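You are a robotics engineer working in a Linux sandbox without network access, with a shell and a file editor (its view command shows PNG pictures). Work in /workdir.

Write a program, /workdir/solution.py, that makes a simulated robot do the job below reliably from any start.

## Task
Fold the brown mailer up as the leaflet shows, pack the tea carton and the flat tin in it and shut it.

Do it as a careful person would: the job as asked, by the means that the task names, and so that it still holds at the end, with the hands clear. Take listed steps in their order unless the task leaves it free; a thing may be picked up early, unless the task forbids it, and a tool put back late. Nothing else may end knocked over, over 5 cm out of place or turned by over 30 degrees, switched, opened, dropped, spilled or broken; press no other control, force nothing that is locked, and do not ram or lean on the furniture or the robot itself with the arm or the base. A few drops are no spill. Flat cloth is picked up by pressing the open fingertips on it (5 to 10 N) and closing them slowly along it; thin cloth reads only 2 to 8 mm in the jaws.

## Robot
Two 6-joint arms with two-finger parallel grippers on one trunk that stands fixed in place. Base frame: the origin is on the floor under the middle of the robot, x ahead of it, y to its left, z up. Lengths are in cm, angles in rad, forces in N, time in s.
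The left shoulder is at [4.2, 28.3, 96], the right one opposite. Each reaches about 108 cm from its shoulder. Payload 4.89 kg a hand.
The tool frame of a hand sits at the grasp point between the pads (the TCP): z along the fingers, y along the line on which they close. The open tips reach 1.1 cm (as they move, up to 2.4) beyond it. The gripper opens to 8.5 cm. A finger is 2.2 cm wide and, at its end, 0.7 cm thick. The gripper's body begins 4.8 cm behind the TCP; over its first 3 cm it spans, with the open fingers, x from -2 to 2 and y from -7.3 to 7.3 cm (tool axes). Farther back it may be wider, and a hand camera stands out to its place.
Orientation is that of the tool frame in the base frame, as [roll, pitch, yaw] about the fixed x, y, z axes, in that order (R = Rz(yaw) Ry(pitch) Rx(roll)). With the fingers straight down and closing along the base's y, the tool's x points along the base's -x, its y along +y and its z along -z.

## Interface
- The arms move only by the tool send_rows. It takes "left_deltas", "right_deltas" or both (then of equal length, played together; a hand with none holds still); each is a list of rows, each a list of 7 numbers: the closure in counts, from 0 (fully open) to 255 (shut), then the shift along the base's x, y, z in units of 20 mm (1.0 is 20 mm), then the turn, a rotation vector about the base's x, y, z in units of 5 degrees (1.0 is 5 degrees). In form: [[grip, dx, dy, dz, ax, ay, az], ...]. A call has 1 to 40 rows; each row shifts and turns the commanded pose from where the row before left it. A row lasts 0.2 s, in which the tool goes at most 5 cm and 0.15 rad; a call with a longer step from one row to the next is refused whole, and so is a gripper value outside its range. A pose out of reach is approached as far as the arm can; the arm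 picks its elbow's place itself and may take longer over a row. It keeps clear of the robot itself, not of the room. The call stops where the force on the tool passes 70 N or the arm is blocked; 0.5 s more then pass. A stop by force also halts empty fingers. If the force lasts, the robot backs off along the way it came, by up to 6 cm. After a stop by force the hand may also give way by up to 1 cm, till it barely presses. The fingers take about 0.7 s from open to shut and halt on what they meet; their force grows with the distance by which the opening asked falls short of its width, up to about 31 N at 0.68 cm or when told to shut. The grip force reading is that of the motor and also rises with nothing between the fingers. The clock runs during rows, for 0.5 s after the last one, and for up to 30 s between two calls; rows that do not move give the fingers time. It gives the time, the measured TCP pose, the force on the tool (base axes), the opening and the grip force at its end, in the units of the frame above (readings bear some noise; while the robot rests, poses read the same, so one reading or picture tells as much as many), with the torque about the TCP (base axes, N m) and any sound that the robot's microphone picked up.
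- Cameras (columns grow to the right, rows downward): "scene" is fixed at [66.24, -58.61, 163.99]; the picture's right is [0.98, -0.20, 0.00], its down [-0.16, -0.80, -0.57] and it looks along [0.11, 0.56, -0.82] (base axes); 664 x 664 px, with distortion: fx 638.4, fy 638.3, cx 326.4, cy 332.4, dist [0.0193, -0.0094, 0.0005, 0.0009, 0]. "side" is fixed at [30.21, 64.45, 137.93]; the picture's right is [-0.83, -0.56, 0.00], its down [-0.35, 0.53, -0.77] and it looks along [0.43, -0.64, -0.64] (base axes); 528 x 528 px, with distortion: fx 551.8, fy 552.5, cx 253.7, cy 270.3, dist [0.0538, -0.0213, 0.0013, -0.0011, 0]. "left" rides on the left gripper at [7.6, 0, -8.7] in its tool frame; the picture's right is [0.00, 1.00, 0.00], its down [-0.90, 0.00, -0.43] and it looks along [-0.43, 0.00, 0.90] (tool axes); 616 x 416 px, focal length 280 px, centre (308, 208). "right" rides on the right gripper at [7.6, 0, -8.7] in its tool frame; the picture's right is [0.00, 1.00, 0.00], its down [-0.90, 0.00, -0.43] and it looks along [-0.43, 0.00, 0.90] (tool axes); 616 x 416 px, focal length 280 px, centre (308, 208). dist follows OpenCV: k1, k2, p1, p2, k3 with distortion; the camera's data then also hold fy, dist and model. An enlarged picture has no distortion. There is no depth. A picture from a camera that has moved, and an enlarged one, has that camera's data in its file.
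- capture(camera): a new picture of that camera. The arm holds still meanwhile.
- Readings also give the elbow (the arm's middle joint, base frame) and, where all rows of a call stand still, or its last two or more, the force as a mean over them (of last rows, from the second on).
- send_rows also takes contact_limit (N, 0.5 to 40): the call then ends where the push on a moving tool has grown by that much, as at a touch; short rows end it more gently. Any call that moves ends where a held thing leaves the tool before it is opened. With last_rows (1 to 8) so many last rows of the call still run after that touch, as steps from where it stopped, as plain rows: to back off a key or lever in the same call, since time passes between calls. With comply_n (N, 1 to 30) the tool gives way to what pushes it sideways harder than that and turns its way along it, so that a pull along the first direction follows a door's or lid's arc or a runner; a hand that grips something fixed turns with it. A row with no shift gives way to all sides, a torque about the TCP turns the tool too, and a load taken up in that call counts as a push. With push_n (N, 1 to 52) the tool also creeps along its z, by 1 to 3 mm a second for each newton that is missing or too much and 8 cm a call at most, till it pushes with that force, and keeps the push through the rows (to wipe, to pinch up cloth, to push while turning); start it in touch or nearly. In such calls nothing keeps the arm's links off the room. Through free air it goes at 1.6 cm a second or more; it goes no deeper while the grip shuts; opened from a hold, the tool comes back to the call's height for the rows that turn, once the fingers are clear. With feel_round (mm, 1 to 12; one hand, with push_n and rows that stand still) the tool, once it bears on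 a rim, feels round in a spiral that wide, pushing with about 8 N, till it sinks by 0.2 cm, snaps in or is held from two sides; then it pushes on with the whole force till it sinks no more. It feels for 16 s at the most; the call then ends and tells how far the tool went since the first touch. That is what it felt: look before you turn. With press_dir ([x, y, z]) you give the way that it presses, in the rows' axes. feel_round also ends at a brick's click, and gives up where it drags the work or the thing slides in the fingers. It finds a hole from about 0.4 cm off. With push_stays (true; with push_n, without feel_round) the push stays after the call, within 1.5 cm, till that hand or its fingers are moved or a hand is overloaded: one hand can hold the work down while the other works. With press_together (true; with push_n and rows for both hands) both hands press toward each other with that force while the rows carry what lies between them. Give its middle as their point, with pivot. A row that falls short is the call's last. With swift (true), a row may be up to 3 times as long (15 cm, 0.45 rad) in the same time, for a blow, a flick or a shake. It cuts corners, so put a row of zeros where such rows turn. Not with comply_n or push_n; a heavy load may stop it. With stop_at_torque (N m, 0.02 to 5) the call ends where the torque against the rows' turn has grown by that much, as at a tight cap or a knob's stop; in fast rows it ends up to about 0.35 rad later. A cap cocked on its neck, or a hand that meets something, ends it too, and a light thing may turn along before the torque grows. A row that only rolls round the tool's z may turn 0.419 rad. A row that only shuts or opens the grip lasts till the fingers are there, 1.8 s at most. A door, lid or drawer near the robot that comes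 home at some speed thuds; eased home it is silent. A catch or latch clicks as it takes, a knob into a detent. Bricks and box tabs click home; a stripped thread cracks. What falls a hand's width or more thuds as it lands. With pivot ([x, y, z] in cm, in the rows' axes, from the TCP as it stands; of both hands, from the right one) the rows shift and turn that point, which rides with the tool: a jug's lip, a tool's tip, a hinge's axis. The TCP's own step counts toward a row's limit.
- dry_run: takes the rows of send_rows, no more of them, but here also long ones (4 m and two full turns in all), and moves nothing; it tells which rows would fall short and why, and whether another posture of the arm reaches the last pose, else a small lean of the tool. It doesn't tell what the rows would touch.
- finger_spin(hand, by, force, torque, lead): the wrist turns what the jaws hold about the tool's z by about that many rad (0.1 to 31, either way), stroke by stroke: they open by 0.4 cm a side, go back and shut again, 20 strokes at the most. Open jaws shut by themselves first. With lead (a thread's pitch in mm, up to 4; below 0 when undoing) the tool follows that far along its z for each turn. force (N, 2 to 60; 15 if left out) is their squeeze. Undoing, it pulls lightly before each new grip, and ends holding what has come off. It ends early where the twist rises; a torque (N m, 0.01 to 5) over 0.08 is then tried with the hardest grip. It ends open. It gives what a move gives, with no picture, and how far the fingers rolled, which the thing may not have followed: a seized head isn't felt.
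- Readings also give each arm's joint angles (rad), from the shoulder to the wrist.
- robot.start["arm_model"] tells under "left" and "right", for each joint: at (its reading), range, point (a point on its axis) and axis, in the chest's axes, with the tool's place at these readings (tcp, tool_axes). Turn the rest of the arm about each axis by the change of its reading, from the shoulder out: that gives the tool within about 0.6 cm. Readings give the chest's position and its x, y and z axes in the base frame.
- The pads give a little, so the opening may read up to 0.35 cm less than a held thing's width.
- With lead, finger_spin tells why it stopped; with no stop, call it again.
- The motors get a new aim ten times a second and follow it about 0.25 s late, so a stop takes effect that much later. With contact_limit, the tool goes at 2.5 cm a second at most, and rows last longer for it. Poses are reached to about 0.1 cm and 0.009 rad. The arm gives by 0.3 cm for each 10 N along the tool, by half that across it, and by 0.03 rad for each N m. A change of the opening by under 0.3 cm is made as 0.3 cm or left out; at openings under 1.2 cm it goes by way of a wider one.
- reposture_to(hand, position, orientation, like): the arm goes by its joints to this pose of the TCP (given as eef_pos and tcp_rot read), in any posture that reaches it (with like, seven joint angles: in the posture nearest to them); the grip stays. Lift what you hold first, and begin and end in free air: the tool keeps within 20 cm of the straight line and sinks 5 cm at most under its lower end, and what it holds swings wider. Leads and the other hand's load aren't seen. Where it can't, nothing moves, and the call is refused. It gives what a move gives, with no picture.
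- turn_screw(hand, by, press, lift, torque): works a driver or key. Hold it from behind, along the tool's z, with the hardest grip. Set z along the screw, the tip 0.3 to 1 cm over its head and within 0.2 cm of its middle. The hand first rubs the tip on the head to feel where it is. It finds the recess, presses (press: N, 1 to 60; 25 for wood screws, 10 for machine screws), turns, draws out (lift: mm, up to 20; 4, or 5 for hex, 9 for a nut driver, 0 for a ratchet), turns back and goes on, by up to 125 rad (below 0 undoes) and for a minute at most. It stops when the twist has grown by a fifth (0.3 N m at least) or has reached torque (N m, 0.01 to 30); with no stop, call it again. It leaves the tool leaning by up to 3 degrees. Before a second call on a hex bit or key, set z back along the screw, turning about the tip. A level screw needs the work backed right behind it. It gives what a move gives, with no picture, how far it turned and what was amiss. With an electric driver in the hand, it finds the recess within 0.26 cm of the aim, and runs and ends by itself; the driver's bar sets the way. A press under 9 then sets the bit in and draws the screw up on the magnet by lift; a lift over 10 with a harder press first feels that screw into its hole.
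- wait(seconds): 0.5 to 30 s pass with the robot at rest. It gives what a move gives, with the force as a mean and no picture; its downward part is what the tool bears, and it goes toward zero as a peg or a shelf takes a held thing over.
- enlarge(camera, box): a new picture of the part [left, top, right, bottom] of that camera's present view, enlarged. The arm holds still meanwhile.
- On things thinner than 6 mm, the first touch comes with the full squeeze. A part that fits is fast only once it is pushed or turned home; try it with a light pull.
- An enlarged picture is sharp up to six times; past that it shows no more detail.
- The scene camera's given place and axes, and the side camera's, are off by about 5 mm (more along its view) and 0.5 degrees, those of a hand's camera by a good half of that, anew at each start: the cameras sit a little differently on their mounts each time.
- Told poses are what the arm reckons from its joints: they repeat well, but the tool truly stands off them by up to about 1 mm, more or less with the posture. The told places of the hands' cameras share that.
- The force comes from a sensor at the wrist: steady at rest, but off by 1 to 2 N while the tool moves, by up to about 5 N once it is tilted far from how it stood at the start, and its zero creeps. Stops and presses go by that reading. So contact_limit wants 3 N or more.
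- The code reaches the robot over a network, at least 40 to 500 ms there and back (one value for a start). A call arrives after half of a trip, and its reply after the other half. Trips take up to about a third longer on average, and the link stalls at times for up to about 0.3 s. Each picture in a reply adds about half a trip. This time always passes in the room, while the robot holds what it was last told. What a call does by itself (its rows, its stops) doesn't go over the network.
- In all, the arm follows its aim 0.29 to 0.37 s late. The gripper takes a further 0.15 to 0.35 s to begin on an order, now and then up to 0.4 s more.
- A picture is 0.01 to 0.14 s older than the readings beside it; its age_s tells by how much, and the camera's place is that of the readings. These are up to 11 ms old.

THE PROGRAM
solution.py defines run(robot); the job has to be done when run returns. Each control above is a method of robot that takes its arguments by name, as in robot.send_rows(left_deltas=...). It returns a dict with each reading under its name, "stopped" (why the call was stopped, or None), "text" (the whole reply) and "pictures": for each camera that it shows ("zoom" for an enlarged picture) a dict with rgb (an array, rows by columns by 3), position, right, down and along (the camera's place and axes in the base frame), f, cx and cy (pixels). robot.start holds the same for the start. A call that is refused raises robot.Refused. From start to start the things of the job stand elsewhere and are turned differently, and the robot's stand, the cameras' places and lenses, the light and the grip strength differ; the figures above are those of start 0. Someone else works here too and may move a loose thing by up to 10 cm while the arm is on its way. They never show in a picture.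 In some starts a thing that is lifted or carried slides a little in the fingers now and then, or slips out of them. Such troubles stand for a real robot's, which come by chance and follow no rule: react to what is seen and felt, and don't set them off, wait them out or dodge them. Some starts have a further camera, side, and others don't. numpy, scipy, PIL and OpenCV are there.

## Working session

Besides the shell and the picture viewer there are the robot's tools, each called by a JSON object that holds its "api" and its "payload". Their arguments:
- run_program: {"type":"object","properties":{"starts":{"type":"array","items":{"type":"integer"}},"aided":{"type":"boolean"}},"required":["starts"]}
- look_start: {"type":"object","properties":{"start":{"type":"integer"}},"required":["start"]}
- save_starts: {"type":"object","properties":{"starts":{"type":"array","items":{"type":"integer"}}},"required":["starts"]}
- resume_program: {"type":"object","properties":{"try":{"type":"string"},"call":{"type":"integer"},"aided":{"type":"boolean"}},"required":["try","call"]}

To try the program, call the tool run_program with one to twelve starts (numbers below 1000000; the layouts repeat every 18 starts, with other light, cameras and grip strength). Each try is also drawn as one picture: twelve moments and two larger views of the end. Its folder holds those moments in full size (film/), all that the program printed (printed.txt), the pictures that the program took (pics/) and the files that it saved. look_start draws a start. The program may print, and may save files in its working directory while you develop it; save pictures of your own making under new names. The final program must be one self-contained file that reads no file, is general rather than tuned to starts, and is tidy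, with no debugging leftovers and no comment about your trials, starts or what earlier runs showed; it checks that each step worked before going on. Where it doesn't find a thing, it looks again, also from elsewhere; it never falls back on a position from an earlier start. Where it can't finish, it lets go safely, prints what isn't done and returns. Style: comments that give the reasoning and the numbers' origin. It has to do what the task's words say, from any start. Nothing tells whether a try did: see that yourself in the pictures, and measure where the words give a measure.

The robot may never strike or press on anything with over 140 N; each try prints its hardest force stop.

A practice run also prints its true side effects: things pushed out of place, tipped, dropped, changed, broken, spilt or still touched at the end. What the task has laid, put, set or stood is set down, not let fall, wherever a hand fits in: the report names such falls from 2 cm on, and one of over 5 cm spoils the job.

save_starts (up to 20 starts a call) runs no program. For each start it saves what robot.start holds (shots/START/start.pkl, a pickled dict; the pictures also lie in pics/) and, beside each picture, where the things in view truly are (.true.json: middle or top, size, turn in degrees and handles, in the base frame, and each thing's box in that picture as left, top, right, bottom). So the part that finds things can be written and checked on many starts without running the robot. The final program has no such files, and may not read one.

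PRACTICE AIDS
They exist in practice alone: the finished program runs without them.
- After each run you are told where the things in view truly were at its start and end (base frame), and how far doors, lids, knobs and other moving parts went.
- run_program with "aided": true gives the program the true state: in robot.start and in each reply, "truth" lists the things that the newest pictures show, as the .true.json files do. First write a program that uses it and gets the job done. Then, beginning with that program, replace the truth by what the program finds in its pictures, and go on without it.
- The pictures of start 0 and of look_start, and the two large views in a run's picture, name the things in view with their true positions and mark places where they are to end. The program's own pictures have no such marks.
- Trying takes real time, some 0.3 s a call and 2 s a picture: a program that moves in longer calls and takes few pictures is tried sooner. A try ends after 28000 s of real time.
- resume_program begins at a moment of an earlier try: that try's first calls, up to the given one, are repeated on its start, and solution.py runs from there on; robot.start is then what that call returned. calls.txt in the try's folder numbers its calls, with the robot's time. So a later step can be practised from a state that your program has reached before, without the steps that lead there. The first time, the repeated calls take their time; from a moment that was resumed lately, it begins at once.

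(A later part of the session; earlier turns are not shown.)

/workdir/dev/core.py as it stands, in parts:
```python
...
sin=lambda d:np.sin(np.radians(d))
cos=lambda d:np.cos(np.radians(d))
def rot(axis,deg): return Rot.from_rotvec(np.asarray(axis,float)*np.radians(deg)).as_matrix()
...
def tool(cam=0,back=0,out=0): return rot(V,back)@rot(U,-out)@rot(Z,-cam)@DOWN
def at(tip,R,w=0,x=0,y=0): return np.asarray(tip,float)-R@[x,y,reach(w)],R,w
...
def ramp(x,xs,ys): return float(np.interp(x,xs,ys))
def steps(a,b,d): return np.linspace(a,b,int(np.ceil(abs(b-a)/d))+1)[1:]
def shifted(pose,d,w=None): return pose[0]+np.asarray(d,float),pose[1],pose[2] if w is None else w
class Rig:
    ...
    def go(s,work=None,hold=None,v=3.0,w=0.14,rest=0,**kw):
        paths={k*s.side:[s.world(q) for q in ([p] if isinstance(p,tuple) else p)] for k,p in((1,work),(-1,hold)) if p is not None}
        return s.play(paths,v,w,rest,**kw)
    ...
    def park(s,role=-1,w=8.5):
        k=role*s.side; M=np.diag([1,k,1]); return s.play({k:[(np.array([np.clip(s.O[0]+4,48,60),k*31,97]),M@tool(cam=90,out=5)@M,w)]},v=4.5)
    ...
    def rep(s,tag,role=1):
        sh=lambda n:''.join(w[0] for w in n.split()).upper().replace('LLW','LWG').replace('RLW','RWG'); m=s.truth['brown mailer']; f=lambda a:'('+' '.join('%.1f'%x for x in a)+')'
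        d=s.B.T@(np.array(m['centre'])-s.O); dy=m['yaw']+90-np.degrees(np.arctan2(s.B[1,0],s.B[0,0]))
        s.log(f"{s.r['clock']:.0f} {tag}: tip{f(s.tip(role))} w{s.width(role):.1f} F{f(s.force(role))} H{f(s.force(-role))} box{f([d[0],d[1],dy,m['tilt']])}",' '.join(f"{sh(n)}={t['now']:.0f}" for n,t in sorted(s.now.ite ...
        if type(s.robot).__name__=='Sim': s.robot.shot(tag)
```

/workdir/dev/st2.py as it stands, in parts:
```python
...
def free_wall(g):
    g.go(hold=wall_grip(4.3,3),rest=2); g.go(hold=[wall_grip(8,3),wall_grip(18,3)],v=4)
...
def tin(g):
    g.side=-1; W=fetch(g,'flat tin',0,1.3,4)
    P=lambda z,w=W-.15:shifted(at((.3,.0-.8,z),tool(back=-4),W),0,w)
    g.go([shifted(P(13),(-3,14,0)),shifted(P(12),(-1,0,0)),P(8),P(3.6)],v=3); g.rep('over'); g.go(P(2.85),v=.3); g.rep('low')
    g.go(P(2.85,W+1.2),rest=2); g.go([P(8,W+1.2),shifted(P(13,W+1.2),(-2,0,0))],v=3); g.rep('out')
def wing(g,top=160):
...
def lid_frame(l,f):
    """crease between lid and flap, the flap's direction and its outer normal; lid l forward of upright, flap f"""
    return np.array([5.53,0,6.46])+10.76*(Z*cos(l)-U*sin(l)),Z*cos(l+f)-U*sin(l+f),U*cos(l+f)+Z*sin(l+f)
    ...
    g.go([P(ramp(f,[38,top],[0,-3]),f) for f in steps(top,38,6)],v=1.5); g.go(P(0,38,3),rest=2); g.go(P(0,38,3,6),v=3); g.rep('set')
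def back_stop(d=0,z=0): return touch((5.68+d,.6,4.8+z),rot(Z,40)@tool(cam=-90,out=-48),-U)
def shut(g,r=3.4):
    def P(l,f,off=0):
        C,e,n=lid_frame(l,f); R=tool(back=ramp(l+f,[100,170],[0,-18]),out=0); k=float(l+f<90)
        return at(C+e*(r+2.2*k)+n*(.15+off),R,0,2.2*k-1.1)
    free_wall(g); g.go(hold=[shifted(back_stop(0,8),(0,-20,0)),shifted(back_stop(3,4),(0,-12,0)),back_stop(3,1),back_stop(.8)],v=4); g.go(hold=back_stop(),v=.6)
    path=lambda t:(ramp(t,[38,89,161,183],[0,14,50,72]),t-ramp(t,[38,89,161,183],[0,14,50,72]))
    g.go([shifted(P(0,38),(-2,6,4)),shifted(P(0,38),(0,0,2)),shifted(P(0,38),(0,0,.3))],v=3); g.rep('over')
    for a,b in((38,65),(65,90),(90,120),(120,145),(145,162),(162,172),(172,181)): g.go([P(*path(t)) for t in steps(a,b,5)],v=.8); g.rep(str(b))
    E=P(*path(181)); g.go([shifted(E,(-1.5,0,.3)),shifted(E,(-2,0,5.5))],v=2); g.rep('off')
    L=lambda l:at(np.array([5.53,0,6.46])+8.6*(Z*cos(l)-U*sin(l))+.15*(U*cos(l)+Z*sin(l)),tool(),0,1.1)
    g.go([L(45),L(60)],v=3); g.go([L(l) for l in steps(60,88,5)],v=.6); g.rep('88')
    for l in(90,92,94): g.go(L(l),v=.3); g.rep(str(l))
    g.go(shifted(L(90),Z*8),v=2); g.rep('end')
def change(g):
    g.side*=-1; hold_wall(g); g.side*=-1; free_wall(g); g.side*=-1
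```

```bash
cd /workdir/dev; python - <<'E'
s=open('st2.py').read()
i=s.index('def shut'); j=s.index('def change')
s=s[:i]+'''def astride(A,B,out=10):
    """front fingertip at A, rear one at B"""
    d=B-A; w=np.linalg.norm(d); R=tool(cam=90,back=-np.degrees(np.arctan2(d[2],d[0])),out=out); return at((A+B)/2+Z*1.1*sin(out),R,w)
def lid_spot(l,s): return np.array([5.53,0,6.46])+(10.76-s)*(Z*cos(l)-U*sin(l))+.15*(U*cos(l)+Z*sin(l))
def shut(g):
    def P(t):
        l=ramp(t,[38,89,161,183],[0,15,50,72]); C,e,n=lid_frame(l,t-l); k=.75*(t<90)
        A=C+e*(ramp(t,[90,140],[2.9,2.5])+k)+n*.15+U*k; j=ramp(t,[105,140],[0,1])
        return astride(A,(1-j)*(A+U*5.2)+j*lid_spot(l,ramp(t,[135,183],[2.2,3])))
    free_wall(g); g.go(hold=[shifted(back_stop(0,8),(0,-20,0)),shifted(back_stop(3,4),(0,-12,0)),back_stop(3,1),back_stop(.8)],v=4); g.go(hold=back_stop(),v=.6)
    g.go([shifted(P(38),(-2,4,5)),shifted(P(38),(0,0,4)),shifted(P(38),(0,0,1))],v=3); g.rep('over')
    for a,b in((38,65),(65,89),(89,120),(120,145),(145,162),(162,172),(172,181)): g.go([P(t) for t in steps(a,b,5)],v=.8); g.rep(str(b))
    L=lambda l:astride(lid_spot(l,3)-U*4.5,lid_spot(l,3))
    g.go(L(71),v=.8); g.rep('off'); g.go([L(l) for l in steps(71,88,4)],v=.6); g.rep('88')
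    for l in(90,92,94,96): g.go(L(l),v=.3); g.rep(str(l))
    g.go(shifted(L(90),Z*8),v=2); g.rep('end')
'''+s[j:]
s=s.replace("g.go([P(8,W+1.2),shifted(P(13,W+1.2),(-2,0,0))],v=3); g.rep('out')","g.go([P(8,W+1.2),shifted(P(13,W+1.2),(-2,0,0))],v=3); g.rep('out'); g.park(1)")
open('st2.py','w').write(s)
E
F='s/ H\([^)]*\)//'
python go.py st.py,st2.py 'sim.quiet=0; g.tray=2; g.side=1; shut(g)' n=16 from=f16 card=.6 con=2 view='90,3,14,(0,0,11)' to=g16 px=300 cols=5| sed -E "$F" | sed -E 's/[a-z_]*(ear|inner_wall)-?[a-z_]*(ear|inner_wall|outer_wall): [0-9.]*,? ?//g; s/base-[a-z_]*: [0-9.]*,? ?//g'; python kin.py g16
```

```text
369 over: tip(6.7 -0.0 21.4) w5.1 F(0.0 0.0 -0.0) box(-0.3 0.0 -1.3 0.0) BW=88 LWG=100 RWG=100 TF=36
      {lid-rightac: 0.3, tea-flat: 0.6}
371 65: tip(4.2 -0.0 19.0) w5.1 F(0.2 0.1 1.9) box(-0.3 0.0 -1.3 0.0) LWG=100 L=9 RWG=100 TF=45
      {back_wall-left_wall_top: 0.6, back_wall-right_wall_top: 0.6, back_wall-right_inner_wall: 0.4, leftbp-tuck_flap: 1.7, tea-flat: 0.6}
372 89: tip(2.4 0.0 17.4) w5.1 F(-0.9 1.2 4.6) box(-0.3 0.0 -1.3 0.0) LWG=100 L=15 RWG=100 TF=67
      {back_wall-left_wall_top: 0.4, back_wall-right_wall_top: 0.9, leftbp-tuck_flap: 4.5, tea-flat: 0.6}
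374 120: tip(-0.1 0.0 14.8) w4.5 F(-4.0 0.6 6.4) box(0.3 -0.0 -1.3 0.0) LWG=100 L=32 RWG=100 TF=78
      {back_wall-rightap: 1.8, leftbp-tuck_flap: 7.4, tea-flat: 0.6}
375 145: tip(-1.8 0.0 13.0) w3.2 F(-5.1 0.2 5.2) box(0.3 -0.0 -0.9 0.0) LWG=100 L=43 RWG=100 TF=94
      {back_wall-rightap: 3.0, leftbp-tuck_flap: 7.3, tea-flat: 0.6}
377 162: tip(-2.4 0.0 11.6) w3.1 F(-6.0 0.2 4.4) box(0.4 -0.0 -0.8 0.0) LWG=100 L=51 RWG=100 TF=103
      {back_wall-rightap: 4.1, leftbp-tuck_flap: 7.2, tea-flat: 0.6}
378 172: tip(-3.0 0.0 10.3) w3.2 F(-4.3 -0.0 9.4) box(0.4 -0.0 -0.8 0.0) LWG=100 L=59 RWG=100 TF=103
      {front_wall-tuck_flap: 5.4, back_wall-rightap: 4.5, lid-leftap: 4.4, leftbp-tuck_flap: 7.4, tea-flat: 0.6}
379 181: tip(-3.3 0.0 9.9) w3.8 F(0.9 -1.1 41.6) box(0.4 -0.0 -0.8 0.0) FW=87 LWG=100 L=59 RWG=100 TF=100
      {front_wall-tuck_flap: 35.2, back_wall-left_wall_top: 1.6, back_wall-left_inner_wall: 0.9, back_wall-right_wall_top: 1.6, back_wall-right_inner_wall: 1.1, back_wall-rightap: 3.8, lid-leftap: 28.8, leftbp-tuck_flap: 24.9, tea-flat: 0.6}
381 off: tip(-4.0 -0.0 9.4) w4.4 F(-0.2 0.0 2.0) box(0.2 -0.0 -0.8 0.0) FW=82 LWG=100 L=69 RWG=100 TF=57
      {left_wall_top-left_front_ear: 8.2, right_wall_top-right_front_ear: 2.1, back_wall-right_wall_top: 2.5, back_wall-right_inner_wall: 2.2, back_wall-rightap: 1.3, lid-leftap: 1.9, tea-flat: 0.6}
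382 88: tip(-4.5 -0.0 7.3) w4.4 F(0.4 -0.3 7.1) box(0.2 -0.0 -0.9 0.0) FW=82 LWG=100 L=84 RWG=100 TF=36
      {front_wall-tuck_flap: 3.0, left_wall_top-left_front_ear: 7.6, right_wall_top-right_front_ear: 2.1, back_wall-left_wall_top: 0.7, back_wall-right_wall_top: 0.7, back_wall-right_inner_wall: 0.4, back_wall-rightap: 0.9, lid-leftap: 7.1, tea-flat: 0.6}
383 90: tip(-4.5 -0.0 7.1) w4.4 F(-0.0 -0.4 9.8) box(0.2 -0.0 -0.9 0.0) FW=82 LWG=100 L=86 RWG=100 TF=26
      {front_wall-tuck_flap: 4.6, left_wall_top-left_front_ear: 7.4, right_wall_top-right_front_ear: 2.0, back_wall-left_wall_top: 0.6, back_wall-right_wall_top: 0.6, back_wall-right_inner_wall: 0.4, back_wall-rightap: 0.9, lid-leftap: 9.8, tea-flat: 0.6}
384 92: tip(-4.5 -0.0 6.9) w4.4 F(-0.8 -0.6 12.8) box(0.2 -0.0 -0.9 0.0) FW=82 LWG=100 L=87 RWG=100 TF=14
      {front_wall-tuck_flap: 6.0, left_wall_top-left_front_ear: 7.5, right_wall_top-right_front_ear: 2.2, back_wall-rightap: 0.9, lid-leftap: 12.8, tea-flat: 0.6}
384 94: tip(-4.5 -0.0 6.8) w4.4 F(-1.7 -0.8 18.2) box(0.2 -0.0 -0.9 0.0) FW=82 LWG=100 L=88 RWG=100 TF=6
      {front_wall-tuck_flap: 9.8, left_wall_top-left_front_ear: 4.1, right_wall_top-right_front_ear: 1.5, back_wall-rightap: 1.1, lid-leftap: 18.2, tea-flat: 0.6}
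385 96: tip(-4.5 -0.0 6.8) w4.4 F(-2.8 -1.2 26.4) box(0.2 -0.0 -0.9 0.0) FW=82 LWG=100 L=88 RWG=100 TF=5
      {front_wall-tuck_flap: 16.6, left_wall_top-left_front_ear: 1.9, right_wall_top-right_front_ear: 1.5, back_wall-rightap: 1.1, lid-leftap: 22.7, leftbp-tuck_flap: 3.8, tea-flat: 0.6}
386 end: tip(-4.5 -0.0 14.8) w4.4 F(0.1 -0.0 0.1) box(0.2 -0.0 -0.8 0.0) FW=85 LWG=100 L=50 RWG=100 TF=21
      {back_wall-left_wall_top: 0.7, back_wall-left_inner_wall: 0.5, back_wall-right_wall_top: 0.7, back_wall-right_inner_wall: 0.4, back_wall-rightap: 0.6, tea-flat: 0.7}
real 17 s, sim 386 s, max force 42
(44, -7, 1) (44, -7) 0 elbow 1.55 over j6 2.7 
(44, -7, -1) (44, -7) 0 elbow 1.52 over j6 2.5 
(44, 3, 1) (44, 3) 0 elbow 1.57 over j6 2.5 
(56, -7, 1) (56, -7) 0 elbow 1.23 over j6 2.6 
(56, -7, -1) (56, -7) 0 elbow 1.08 over j6 2.5 
(64, -3, 1) (64, -3) 0 elbow 0.84 over j6 2.6 
(64, -3, -1) (64, -3) 0 elbow 0.73 over j6 2.5 
```

View /workdir/dev/out/a.png

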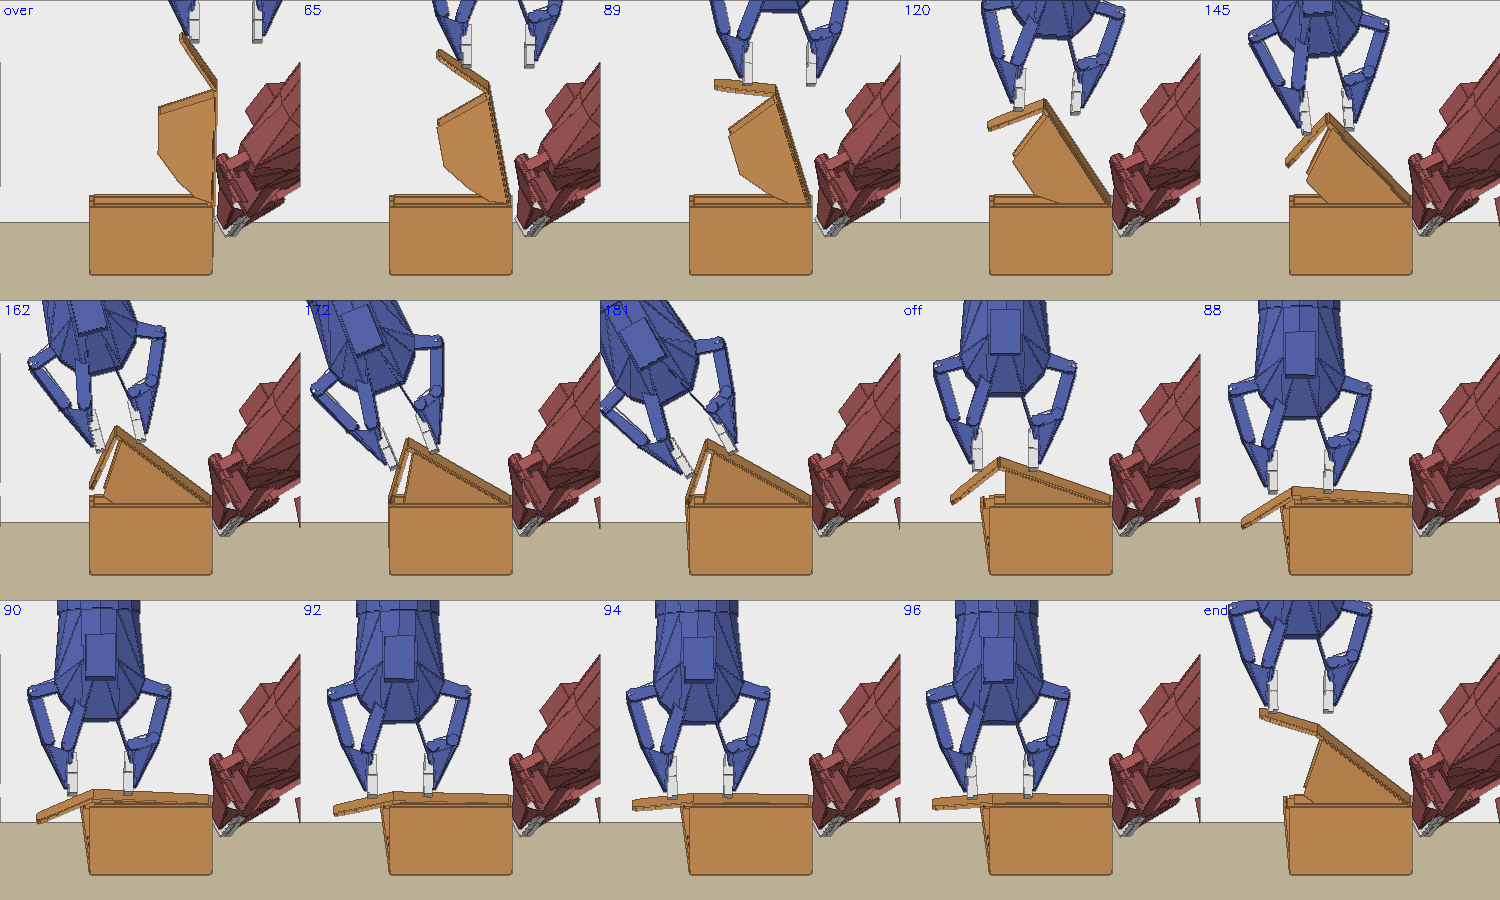

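```bash
cd /workdir/dev; python - <<'E'
s=open('st2.py').read()
s=s.replace("l=ramp(t,[38,89,161,183],[0,15,50,72])","l=ramp(t,[38,89,160,183],[0,15,47,70])")
s=s.replace("A=C+e*(ramp(t,[90,140],[2.9,2.5])+k)+n*.15+U*k; j=ramp(t,[105,140],[0,1])","A=C+e*(3.3+k)+n*.15+U*k+(U*sin(l)-Z*cos(l))*ramp(t,[60,120],[0,.3]); j=ramp(t,[105,140],[0,1])")
s=s.replace("ramp(t,[135,183],[2.2,3])","ramp(t,[135,183],[2.8,3.8])").replace("A+U*5.2","A+U*5.8")
s=s.replace("rot(Z,40)@tool(cam=-90,out=-48)","rot(Z,46)@tool(cam=-90,out=-48)")
s=s.replace("L=lambda l:astride(lid_spot(l,3)-U*4.5,lid_spot(l,3))","L=lambda l:astride(lid_spot(l,3.8)-U*5.8,lid_spot(l,3.8))").replace("L(71)","L(70)").replace("steps(71,88,4)","steps(70,88,4)")
open('st2.py','w').write(s)
E
F='s/ H\([^)]*\)//'
python go.py st.py,st2.py 'sim.quiet=0; g.tray=2; g.side=1; shut(g)' n=16 from=f16 card=.6 con=2 view='90,3,14,(0,0,11)' to=g16 px=300 cols=5| sed -E "$F" | sed -E 's/[a-z_]*(ear|inner_wall)-?[a-z_]*(ear|inner_wall|outer_wall): [0-9.]*,? ?//g; s/(base|back_wall)-[a-z]*_[a-z_]*: [0-9.]*,? ?//g;s/[a-z]*_wall_top-[a-z_]*: [0-9.]*,? ?//g'; python kin.py g16
```

```text
369 over: tip(6.8 -0.0 21.7) w5.7 F(-0.5 -0.1 1.6) box(-0.1 0.0 0.0 0.0) BW=88 LWG=100 L=-3 RWG=100 TF=45
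      {base-tea: 1.0, leftbp-tuck_flap: 1.6, tea-flat: 0.6}
371 65: tip(4.1 -0.0 19.2) w5.8 F(-1.1 -0.1 3.2) box(-0.1 0.0 0.0 0.0) BW=87 LWG=100 L=3 RWG=100 TF=72
      {base-tea: 1.0, back_wall-rightap: 1.4, leftbp-tuck_flap: 3.2, tea-flat: 0.6}
372 89: tip(2.4 -0.0 17.2) w5.8 F(-0.8 -0.1 3.1) box(-0.1 0.0 0.0 0.0) LWG=100 L=9 RWG=100 TF=86
      {base-tea: 1.0, leftbp-tuck_flap: 3.1, tea-flat: 0.6}
374 120: tip(0.1 -0.0 14.3) w5.2 F(-0.3 -0.1 4.8) box(-0.1 0.0 0.0 0.0) LWG=100 L=18 RWG=100 TF=102
      {base-tea: 1.0, lid-leftap: 3.5, leftbp-tuck_flap: 3.1, tea-flat: 0.6}
375 145: tip(-1.4 0.0 12.5) w4.0 F(-1.9 -0.1 5.2) box(-0.1 0.0 0.0 0.0) LWG=100 L=36 RWG=100 TF=111
      {base-tea: 1.0, lid-leftap: 5.5, leftbp-tuck_flap: 4.5, tea-flat: 0.6}
377 162: tip(-1.8 0.0 11.2) w3.8 F(-3.7 0.1 5.2) box(0.3 0.0 -0.0 0.0) LWG=100 L=47 RWG=100 TF=115
      {base-tea: 1.0, back_wall-rightap: 1.8, lid-leftap: 4.9, leftbp-tuck_flap: 4.7, tea-flat: 0.6}
378 172: tip(-2.4 0.0 9.8) w3.9 F(-4.2 0.1 4.4) box(0.3 0.0 0.0 0.0) LWG=100 L=57 RWG=100 TF=115
      {base-tea: 1.0, back_wall-rightap: 2.4, lid-leftap: 5.0, leftbp-tuck_flap: 4.3, tea-flat: 0.6}
379 181: tip(-2.7 0.0 8.4) w4.0 F(-4.3 0.1 3.8) box(0.3 0.0 0.2 0.0) LWG=100 L=66 RWG=100 TF=115
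      {base-tea: 1.0, back_wall-rightap: 2.9, lid-leftap: 5.0, leftbp-tuck_flap: 4.0, tea-flat: 0.6}
380 off: tip(-3.8 -0.0 9.3) w5.8 F(1.2 -0.1 4.0) box(0.2 0.0 0.1 0.0) FW=83 LWG=100 L=67 RWG=100 TF=99
      {base-tea: 1.0, front_wall-tuck_flap: 2.3, lid-leftap: 4.1, tea-flat: 0.6}
382 88: tip(-4.3 -0.0 7.1) w5.7 F(-0.3 -0.1 2.8) box(0.2 0.0 0.1 0.0) FW=83 LWG=100 L=85 RWG=100 TF=93
      {base-tea: 1.0, front_wall-tuck_flap: 1.4, lid-leftap: 2.8, tea-flat: 0.6}
383 90: tip(-4.3 -0.0 6.9) w5.7 F(-0.9 -0.0 2.8) box(0.2 0.0 0.1 0.0) FW=83 LWG=100 L=88 RWG=100 TF=91
      {base-tea: 1.0, front_wall-tuck_flap: 1.6, lid-leftap: 2.9, tea-flat: 0.6}
383 92: tip(-4.3 -0.0 6.6) w5.7 F(-1.2 0.0 2.9) box(0.2 0.0 0.1 0.0) FW=83 LWG=100 L=90 RWG=100 TF=90
      {base-tea: 1.0, front_wall-tuck_flap: 1.2, lid-leftap: 2.8, tea-flat: 0.6}
384 94: tip(-4.3 -0.0 6.4) w5.7 F(-0.5 -0.2 4.1) box(0.2 0.0 0.1 0.0) FW=83 LWG=100 L=91 RWG=100 TF=88
      {base-tea: 1.0, front_wall-tuck_flap: 2.7, lid-leftap: 4.2, tea-flat: 0.6}
385 96: tip(-4.3 -0.0 6.4) w5.7 F(-1.5 -0.5 10.7) box(0.2 0.0 0.1 0.0) FW=83 LWG=100 L=91 RWG=100 TF=88
      {base-tea: 1.0, front_wall-tuck_flap: 1.0, lid-leftap: 10.8, tea-flat: 0.6}
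386 end: tip(-4.3 -0.0 14.8) w5.7 F(0.0 0.0 -0.0) box(0.2 0.0 0.1 0.0) FW=83 LWG=100 L=84 RWG=99 TF=93
      {base-tea: 1.0, front_wall-tuck_flap: 1.9, tea-flat: 0.6}
real 18 s, sim 386 s, max force 11
(44, -7, 1) (44, -7) 0 elbow 1.54 over j6 2.7 
(44, -7, -1) (44, -7) 0 elbow 1.43 over j6 2.5 
(44, 3, 1) (44, 3) 0 elbow 1.5 over j6 2.6 
(56, -7, 1) (56, -7) 0 elbow 1.17 over j6 2.7 
(56, -7, -1) (56, -7) 0 elbow 0.96 over j6 2.5 
(64, -3, 1) (64, -3) 0 elbow 0.69 over j6 2.7 
(64, -3, -1) (64, -3) 0 elbow 0.55 over j6 2.6 
```

```bash
cd /workdir/dev; ls; wc -l *.py; cat core.py
```

```text
arms.py
core.py
e1.py
e2.py
e3.py
e4.py
e5.py
e6.py
e7.py
e8.py
e9.py
go.py
kin.py
lay.py
lib0.py
m1.py
m2.py
out
prof.py
sim.py
st.py
st1.py
st2.py
t1.py
t2.py
t3.py
t4.py
t5.py
util.py
   51 arms.py
   92 core.py
   16 e1.py
   37 e2.py
   28 e3.py
   24 e4.py
   18 e5.py
   19 e6.py
   11 e7.py
   42 e8.py
   28 e9.py
   34 go.py
   35 kin.py
    2 lay.py
   78 lib0.py
    4 m1.py
   10 m2.py
   13 prof.py
  251 sim.py
  143 st.py
   38 st1.py
   63 st2.py
    7 t1.py
    5 t2.py
   15 t3.py
   11 t4.py
   16 t5.py
   23 util.py
 1114 total
import time, re
import numpy as np, cv2
from scipy.spatial.transform import Rotation as Rot
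np.set_printoptions(precision=2,suppress=True,linewidth=200)
HAND={1:'left',-1:'right'}
U,V,Z=np.eye(3)
DOWN=np.diag([-1.,1.,-1.])
sin=lambda d:np.sin(np.radians(d))
cos=lambda d:np.cos(np.radians(d))
def rot(axis,deg): return Rot.from_rotvec(np.asarray(axis,float)*np.radians(deg)).as_matrix()
def reach(w): return 1.1+np.sqrt(5.75**2-(w/2-.55)**2)-4.40
def tool(cam=0,back=0,out=0): return rot(V,back)@rot(U,-out)@rot(Z,-cam)@DOWN
def at(tip,R,w=0,x=0,y=0): return np.asarray(tip,float)-R@[x,y,reach(w)],R,w
def touch(P,R,d,w=0):
    x,y=np.clip((R.T@d)[:2]/.12,-1,1); return at(P,R,w,1.1*x,(w/2+.75)*y)
def ramp(x,xs,ys): return float(np.interp(x,xs,ys))
def steps(a,b,d): return np.linspace(a,b,int(np.ceil(abs(b-a)/d))+1)[1:]
def shifted(pose,d,w=None): return pose[0]+np.asarray(d,float),pose[1],pose[2] if w is None else w
class Rig:
    def __init__(s,robot):
        s.robot=robot; s.r=robot.start; s.truth={}; s.note(robot.start); s.t0=time.time()
        s.w={k:(0 if s.r[h+'_width']<.6 else min(8.5,s.r[h+'_width'])) for k,h in HAND.items()}
        s.cmd={}; s.sync(1); s.sync(-1); s.side=1; s.tray=0; s.locate()
    def log(s,*a):
        if type(s.robot).__name__=='Sim': print(*a)
        else:
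            with open('log.txt','a') as f: print(*a,file=f)
    def note(s,r):
        if 'left_eef_pos' in r: s.r=r
        s.now={t['name'].replace('brown mailer ',''):t for t in r.get('truth',[])}; s.truth.update(s.now)
    def locate(s):
        T=s.truth; m=T['brown mailer']; a=m['yaw']+90
        if 'left outer wall' in s.now and 'right outer wall' in s.now:
            d=np.array(T['left outer wall']['pivot'])-T['right outer wall']['pivot']; a2=np.degrees(np.arctan2(-d[0],d[1])); a=(a+2*a2)/3 if abs(a-a2)<2 else a2
        s.O=np.array([*m['centre'][:2],74.0]); s.B=rot(Z,a)
    def A(s,n,role=1):
        t=s.truth.get(n) or s.truth.get(HAND[role*s.side]+' '+n); return t['now'] if t else 0
    def wait(s,t): s.note(s.robot.wait(seconds=t))
    def measured(s,k): h=HAND[k]; return np.array(s.r[h+'_eef_pos']),Rot.from_euler('xyz',s.r[h+'_tcp_rot']).as_matrix()
    def sync(s,k):
        p,R=s.measured(k); f=np.array(s.r[HAND[k]+'_force'])
        s.cmd[k]=(p-(R@((R.T@f)*[.015,.015,.03]) if np.linalg.norm(f)>5 else 0),R)
    def world(s,pose):
        M=np.diag([1,s.side,1]); return s.O+s.B@M@pose[0],s.B@M@pose[1]@M,pose[2]
    def pose(s,role=1,cmd=False):
        k=role*s.side; M=np.diag([1,s.side,1]); p,R=s.cmd[k] if cmd else s.measured(k)
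        return M@s.B.T@(p-s.O),M@s.B.T@R@M,s.w[k]
    def tip(s,role=1,x=0,y=0):
        p,R,w=s.pose(role); return p+R@[x,y,reach(min(8.5,s.width(role)))]
    def width(s,role=1): return s.r[HAND[role*s.side]+'_width']
    def force(s,role=1): return (s.B.T@s.r[HAND[role*s.side]+'_force'])*[1,s.side,1]
    def go(s,work=None,hold=None,v=3.0,w=0.14,rest=0,**kw):
        paths={k*s.side:[s.world(q) for q in ([p] if isinstance(p,tuple) else p)] for k,p in((1,work),(-1,hold)) if p is not None}
        return s.play(paths,v,w,rest,**kw)
    def play(s,paths,v=3.0,w=0.14,rest=0,**kw):
        rows={k:[] for k in paths}; owner=[]; cur={k:s.cmd[k] for k in paths}; count=lambda w:int(round(255*(1-w/8.5)))
        for i in range(max(map(len,paths.values()))):
            d={}; n=1
            for k,p in paths.items():
                P,R,o=p[min(i,len(p)-1)]
                d[k]=(P-cur[k][0],Rot.from_matrix(R@cur[k][1].T).as_rotvec(),s.w[k],o); cur[k]=(P,R); s.w[k]=o
                n=max(n,int(np.ceil(np.linalg.norm(d[k][0])/v-1e-6)),int(np.ceil(np.linalg.norm(d[k][1])/w-1e-6)))
            owner+=[i]*n
            for k,(dp,dr,w0,w1) in d.items():
                rows[k]+=[[count(w0+(w1-w0)*(j+1)/n),*map(float,dp/n/2),*map(float,np.degrees(dr)/n/5)] for j in range(n)]
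        for k in paths: rows[k]+=[[count(s.w[k]),0,0,0,0,0,0]]*rest
        for a in range(0,len(rows[k]),40):
            r=s.robot.send_rows(**{HAND[k]+'_deltas':rows[k][a:a+40] for k in paths},**kw); s.note(r)
            extra=[l for l in r['text'].split('\n') if l and not l.startswith(('clock','stops so far','left_','right_','chest','left joints','right joints'))]
            if r['stopped']:
                s.log('STOP',r['stopped']); s.sync(1); s.sync(-1)
                if 'left the tool' in r['stopped']: i=owner[min(len(owner)-1,a+int(re.search(r'row (\d+)',r['stopped'])[1])-1)]; return s.play({k:p[min(i,len(p)-1):] for k,p in paths.items()},v,w,rest,**kw)
                return False
            if extra: s.log('TEXT',extra)
        s.cmd.update(cur)
        for k in paths:
            if np.linalg.norm(s.measured(k)[0]-s.cmd[k][0])>.6+.04*np.linalg.norm(r[HAND[k]+'_force']): s.log('SHORT',HAND[k],s.measured(k)[0]-s.cmd[k][0])
        return True
    def park(s,role=-1,w=8.5):
        k=role*s.side; M=np.diag([1,k,1]); return s.play({k:[(np.array([np.clip(s.O[0]+4,48,60),k*31,97]),M@tool(cam=90,out=5)@M,w)]},v=4.5)
    def snap(s,cam,P=None,rad=20):
        if type(s.robot).__name__=='Sim': return
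        if P is None: r=s.robot.capture(camera=cam); s.note(r); return r['pictures'][cam]
        c=s.__dict__.get('c_'+cam) or s.robot.start.get('pictures',{}).get(cam) or s.snap(cam); s.__dict__['c_'+cam]=c
        d=s.O+s.B@(np.array(P)*[1,s.side,1])-c['position']; z=d@c['along']; u=c['f']*(d@c['right'])/z+c['cx']; v=c['f']*(d@c['down'])/z+c['cy']; k=c['f']*rad/z
        hh,ww=c['rgb'].shape[:2]
        r=s.robot.enlarge(camera=cam,box=[int(max(0,u-k)),int(max(0,v-k)),int(min(ww,u+k)),int(min(hh,v+k))]); s.note(r); return r['pictures']['zoom']
    def rep(s,tag,role=1):
        sh=lambda n:''.join(w[0] for w in n.split()).upper().replace('LLW','LWG').replace('RLW','RWG'); m=s.truth['brown mailer']; f=lambda a:'('+' '.join('%.1f'%x for x in a)+')'
        d=s.B.T@(np.array(m['centre'])-s.O); dy=m['yaw']+90-np.degrees(np.arctan2(s.B[1,0],s.B[0,0]))
        s.log(f"{s.r['clock']:.0f} {tag}: tip{f(s.tip(role))} w{s.width(role):.1f} F{f(s.force(role))} H{f(s.force(-role))} box{f([d[0],d[1],dy,m['tilt']])}",' '.join(f"{sh(n)}={t['now']:.0f}" for n,t in sorted(s.now.items()) if 'now' in t and abs(t['now'])>=1.5 and not(s.tray and ('wall' in n or 'ear' in n) and abs(t['now']-90)<(2 if n[:2] in('ba','fr') else 12))),*[n[:3]+f([*(s.B.T@(np.array(s.now[n]['centre'])-s.O)),(s.now[n]['yaw']+45)%90-45,s.now[n]['tilt']]) for n in('tea carton','flat tin') if s.tray==1 and n in s.now])
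        if type(s.robot).__name__=='Sim': s.robot.shot(tag)
```

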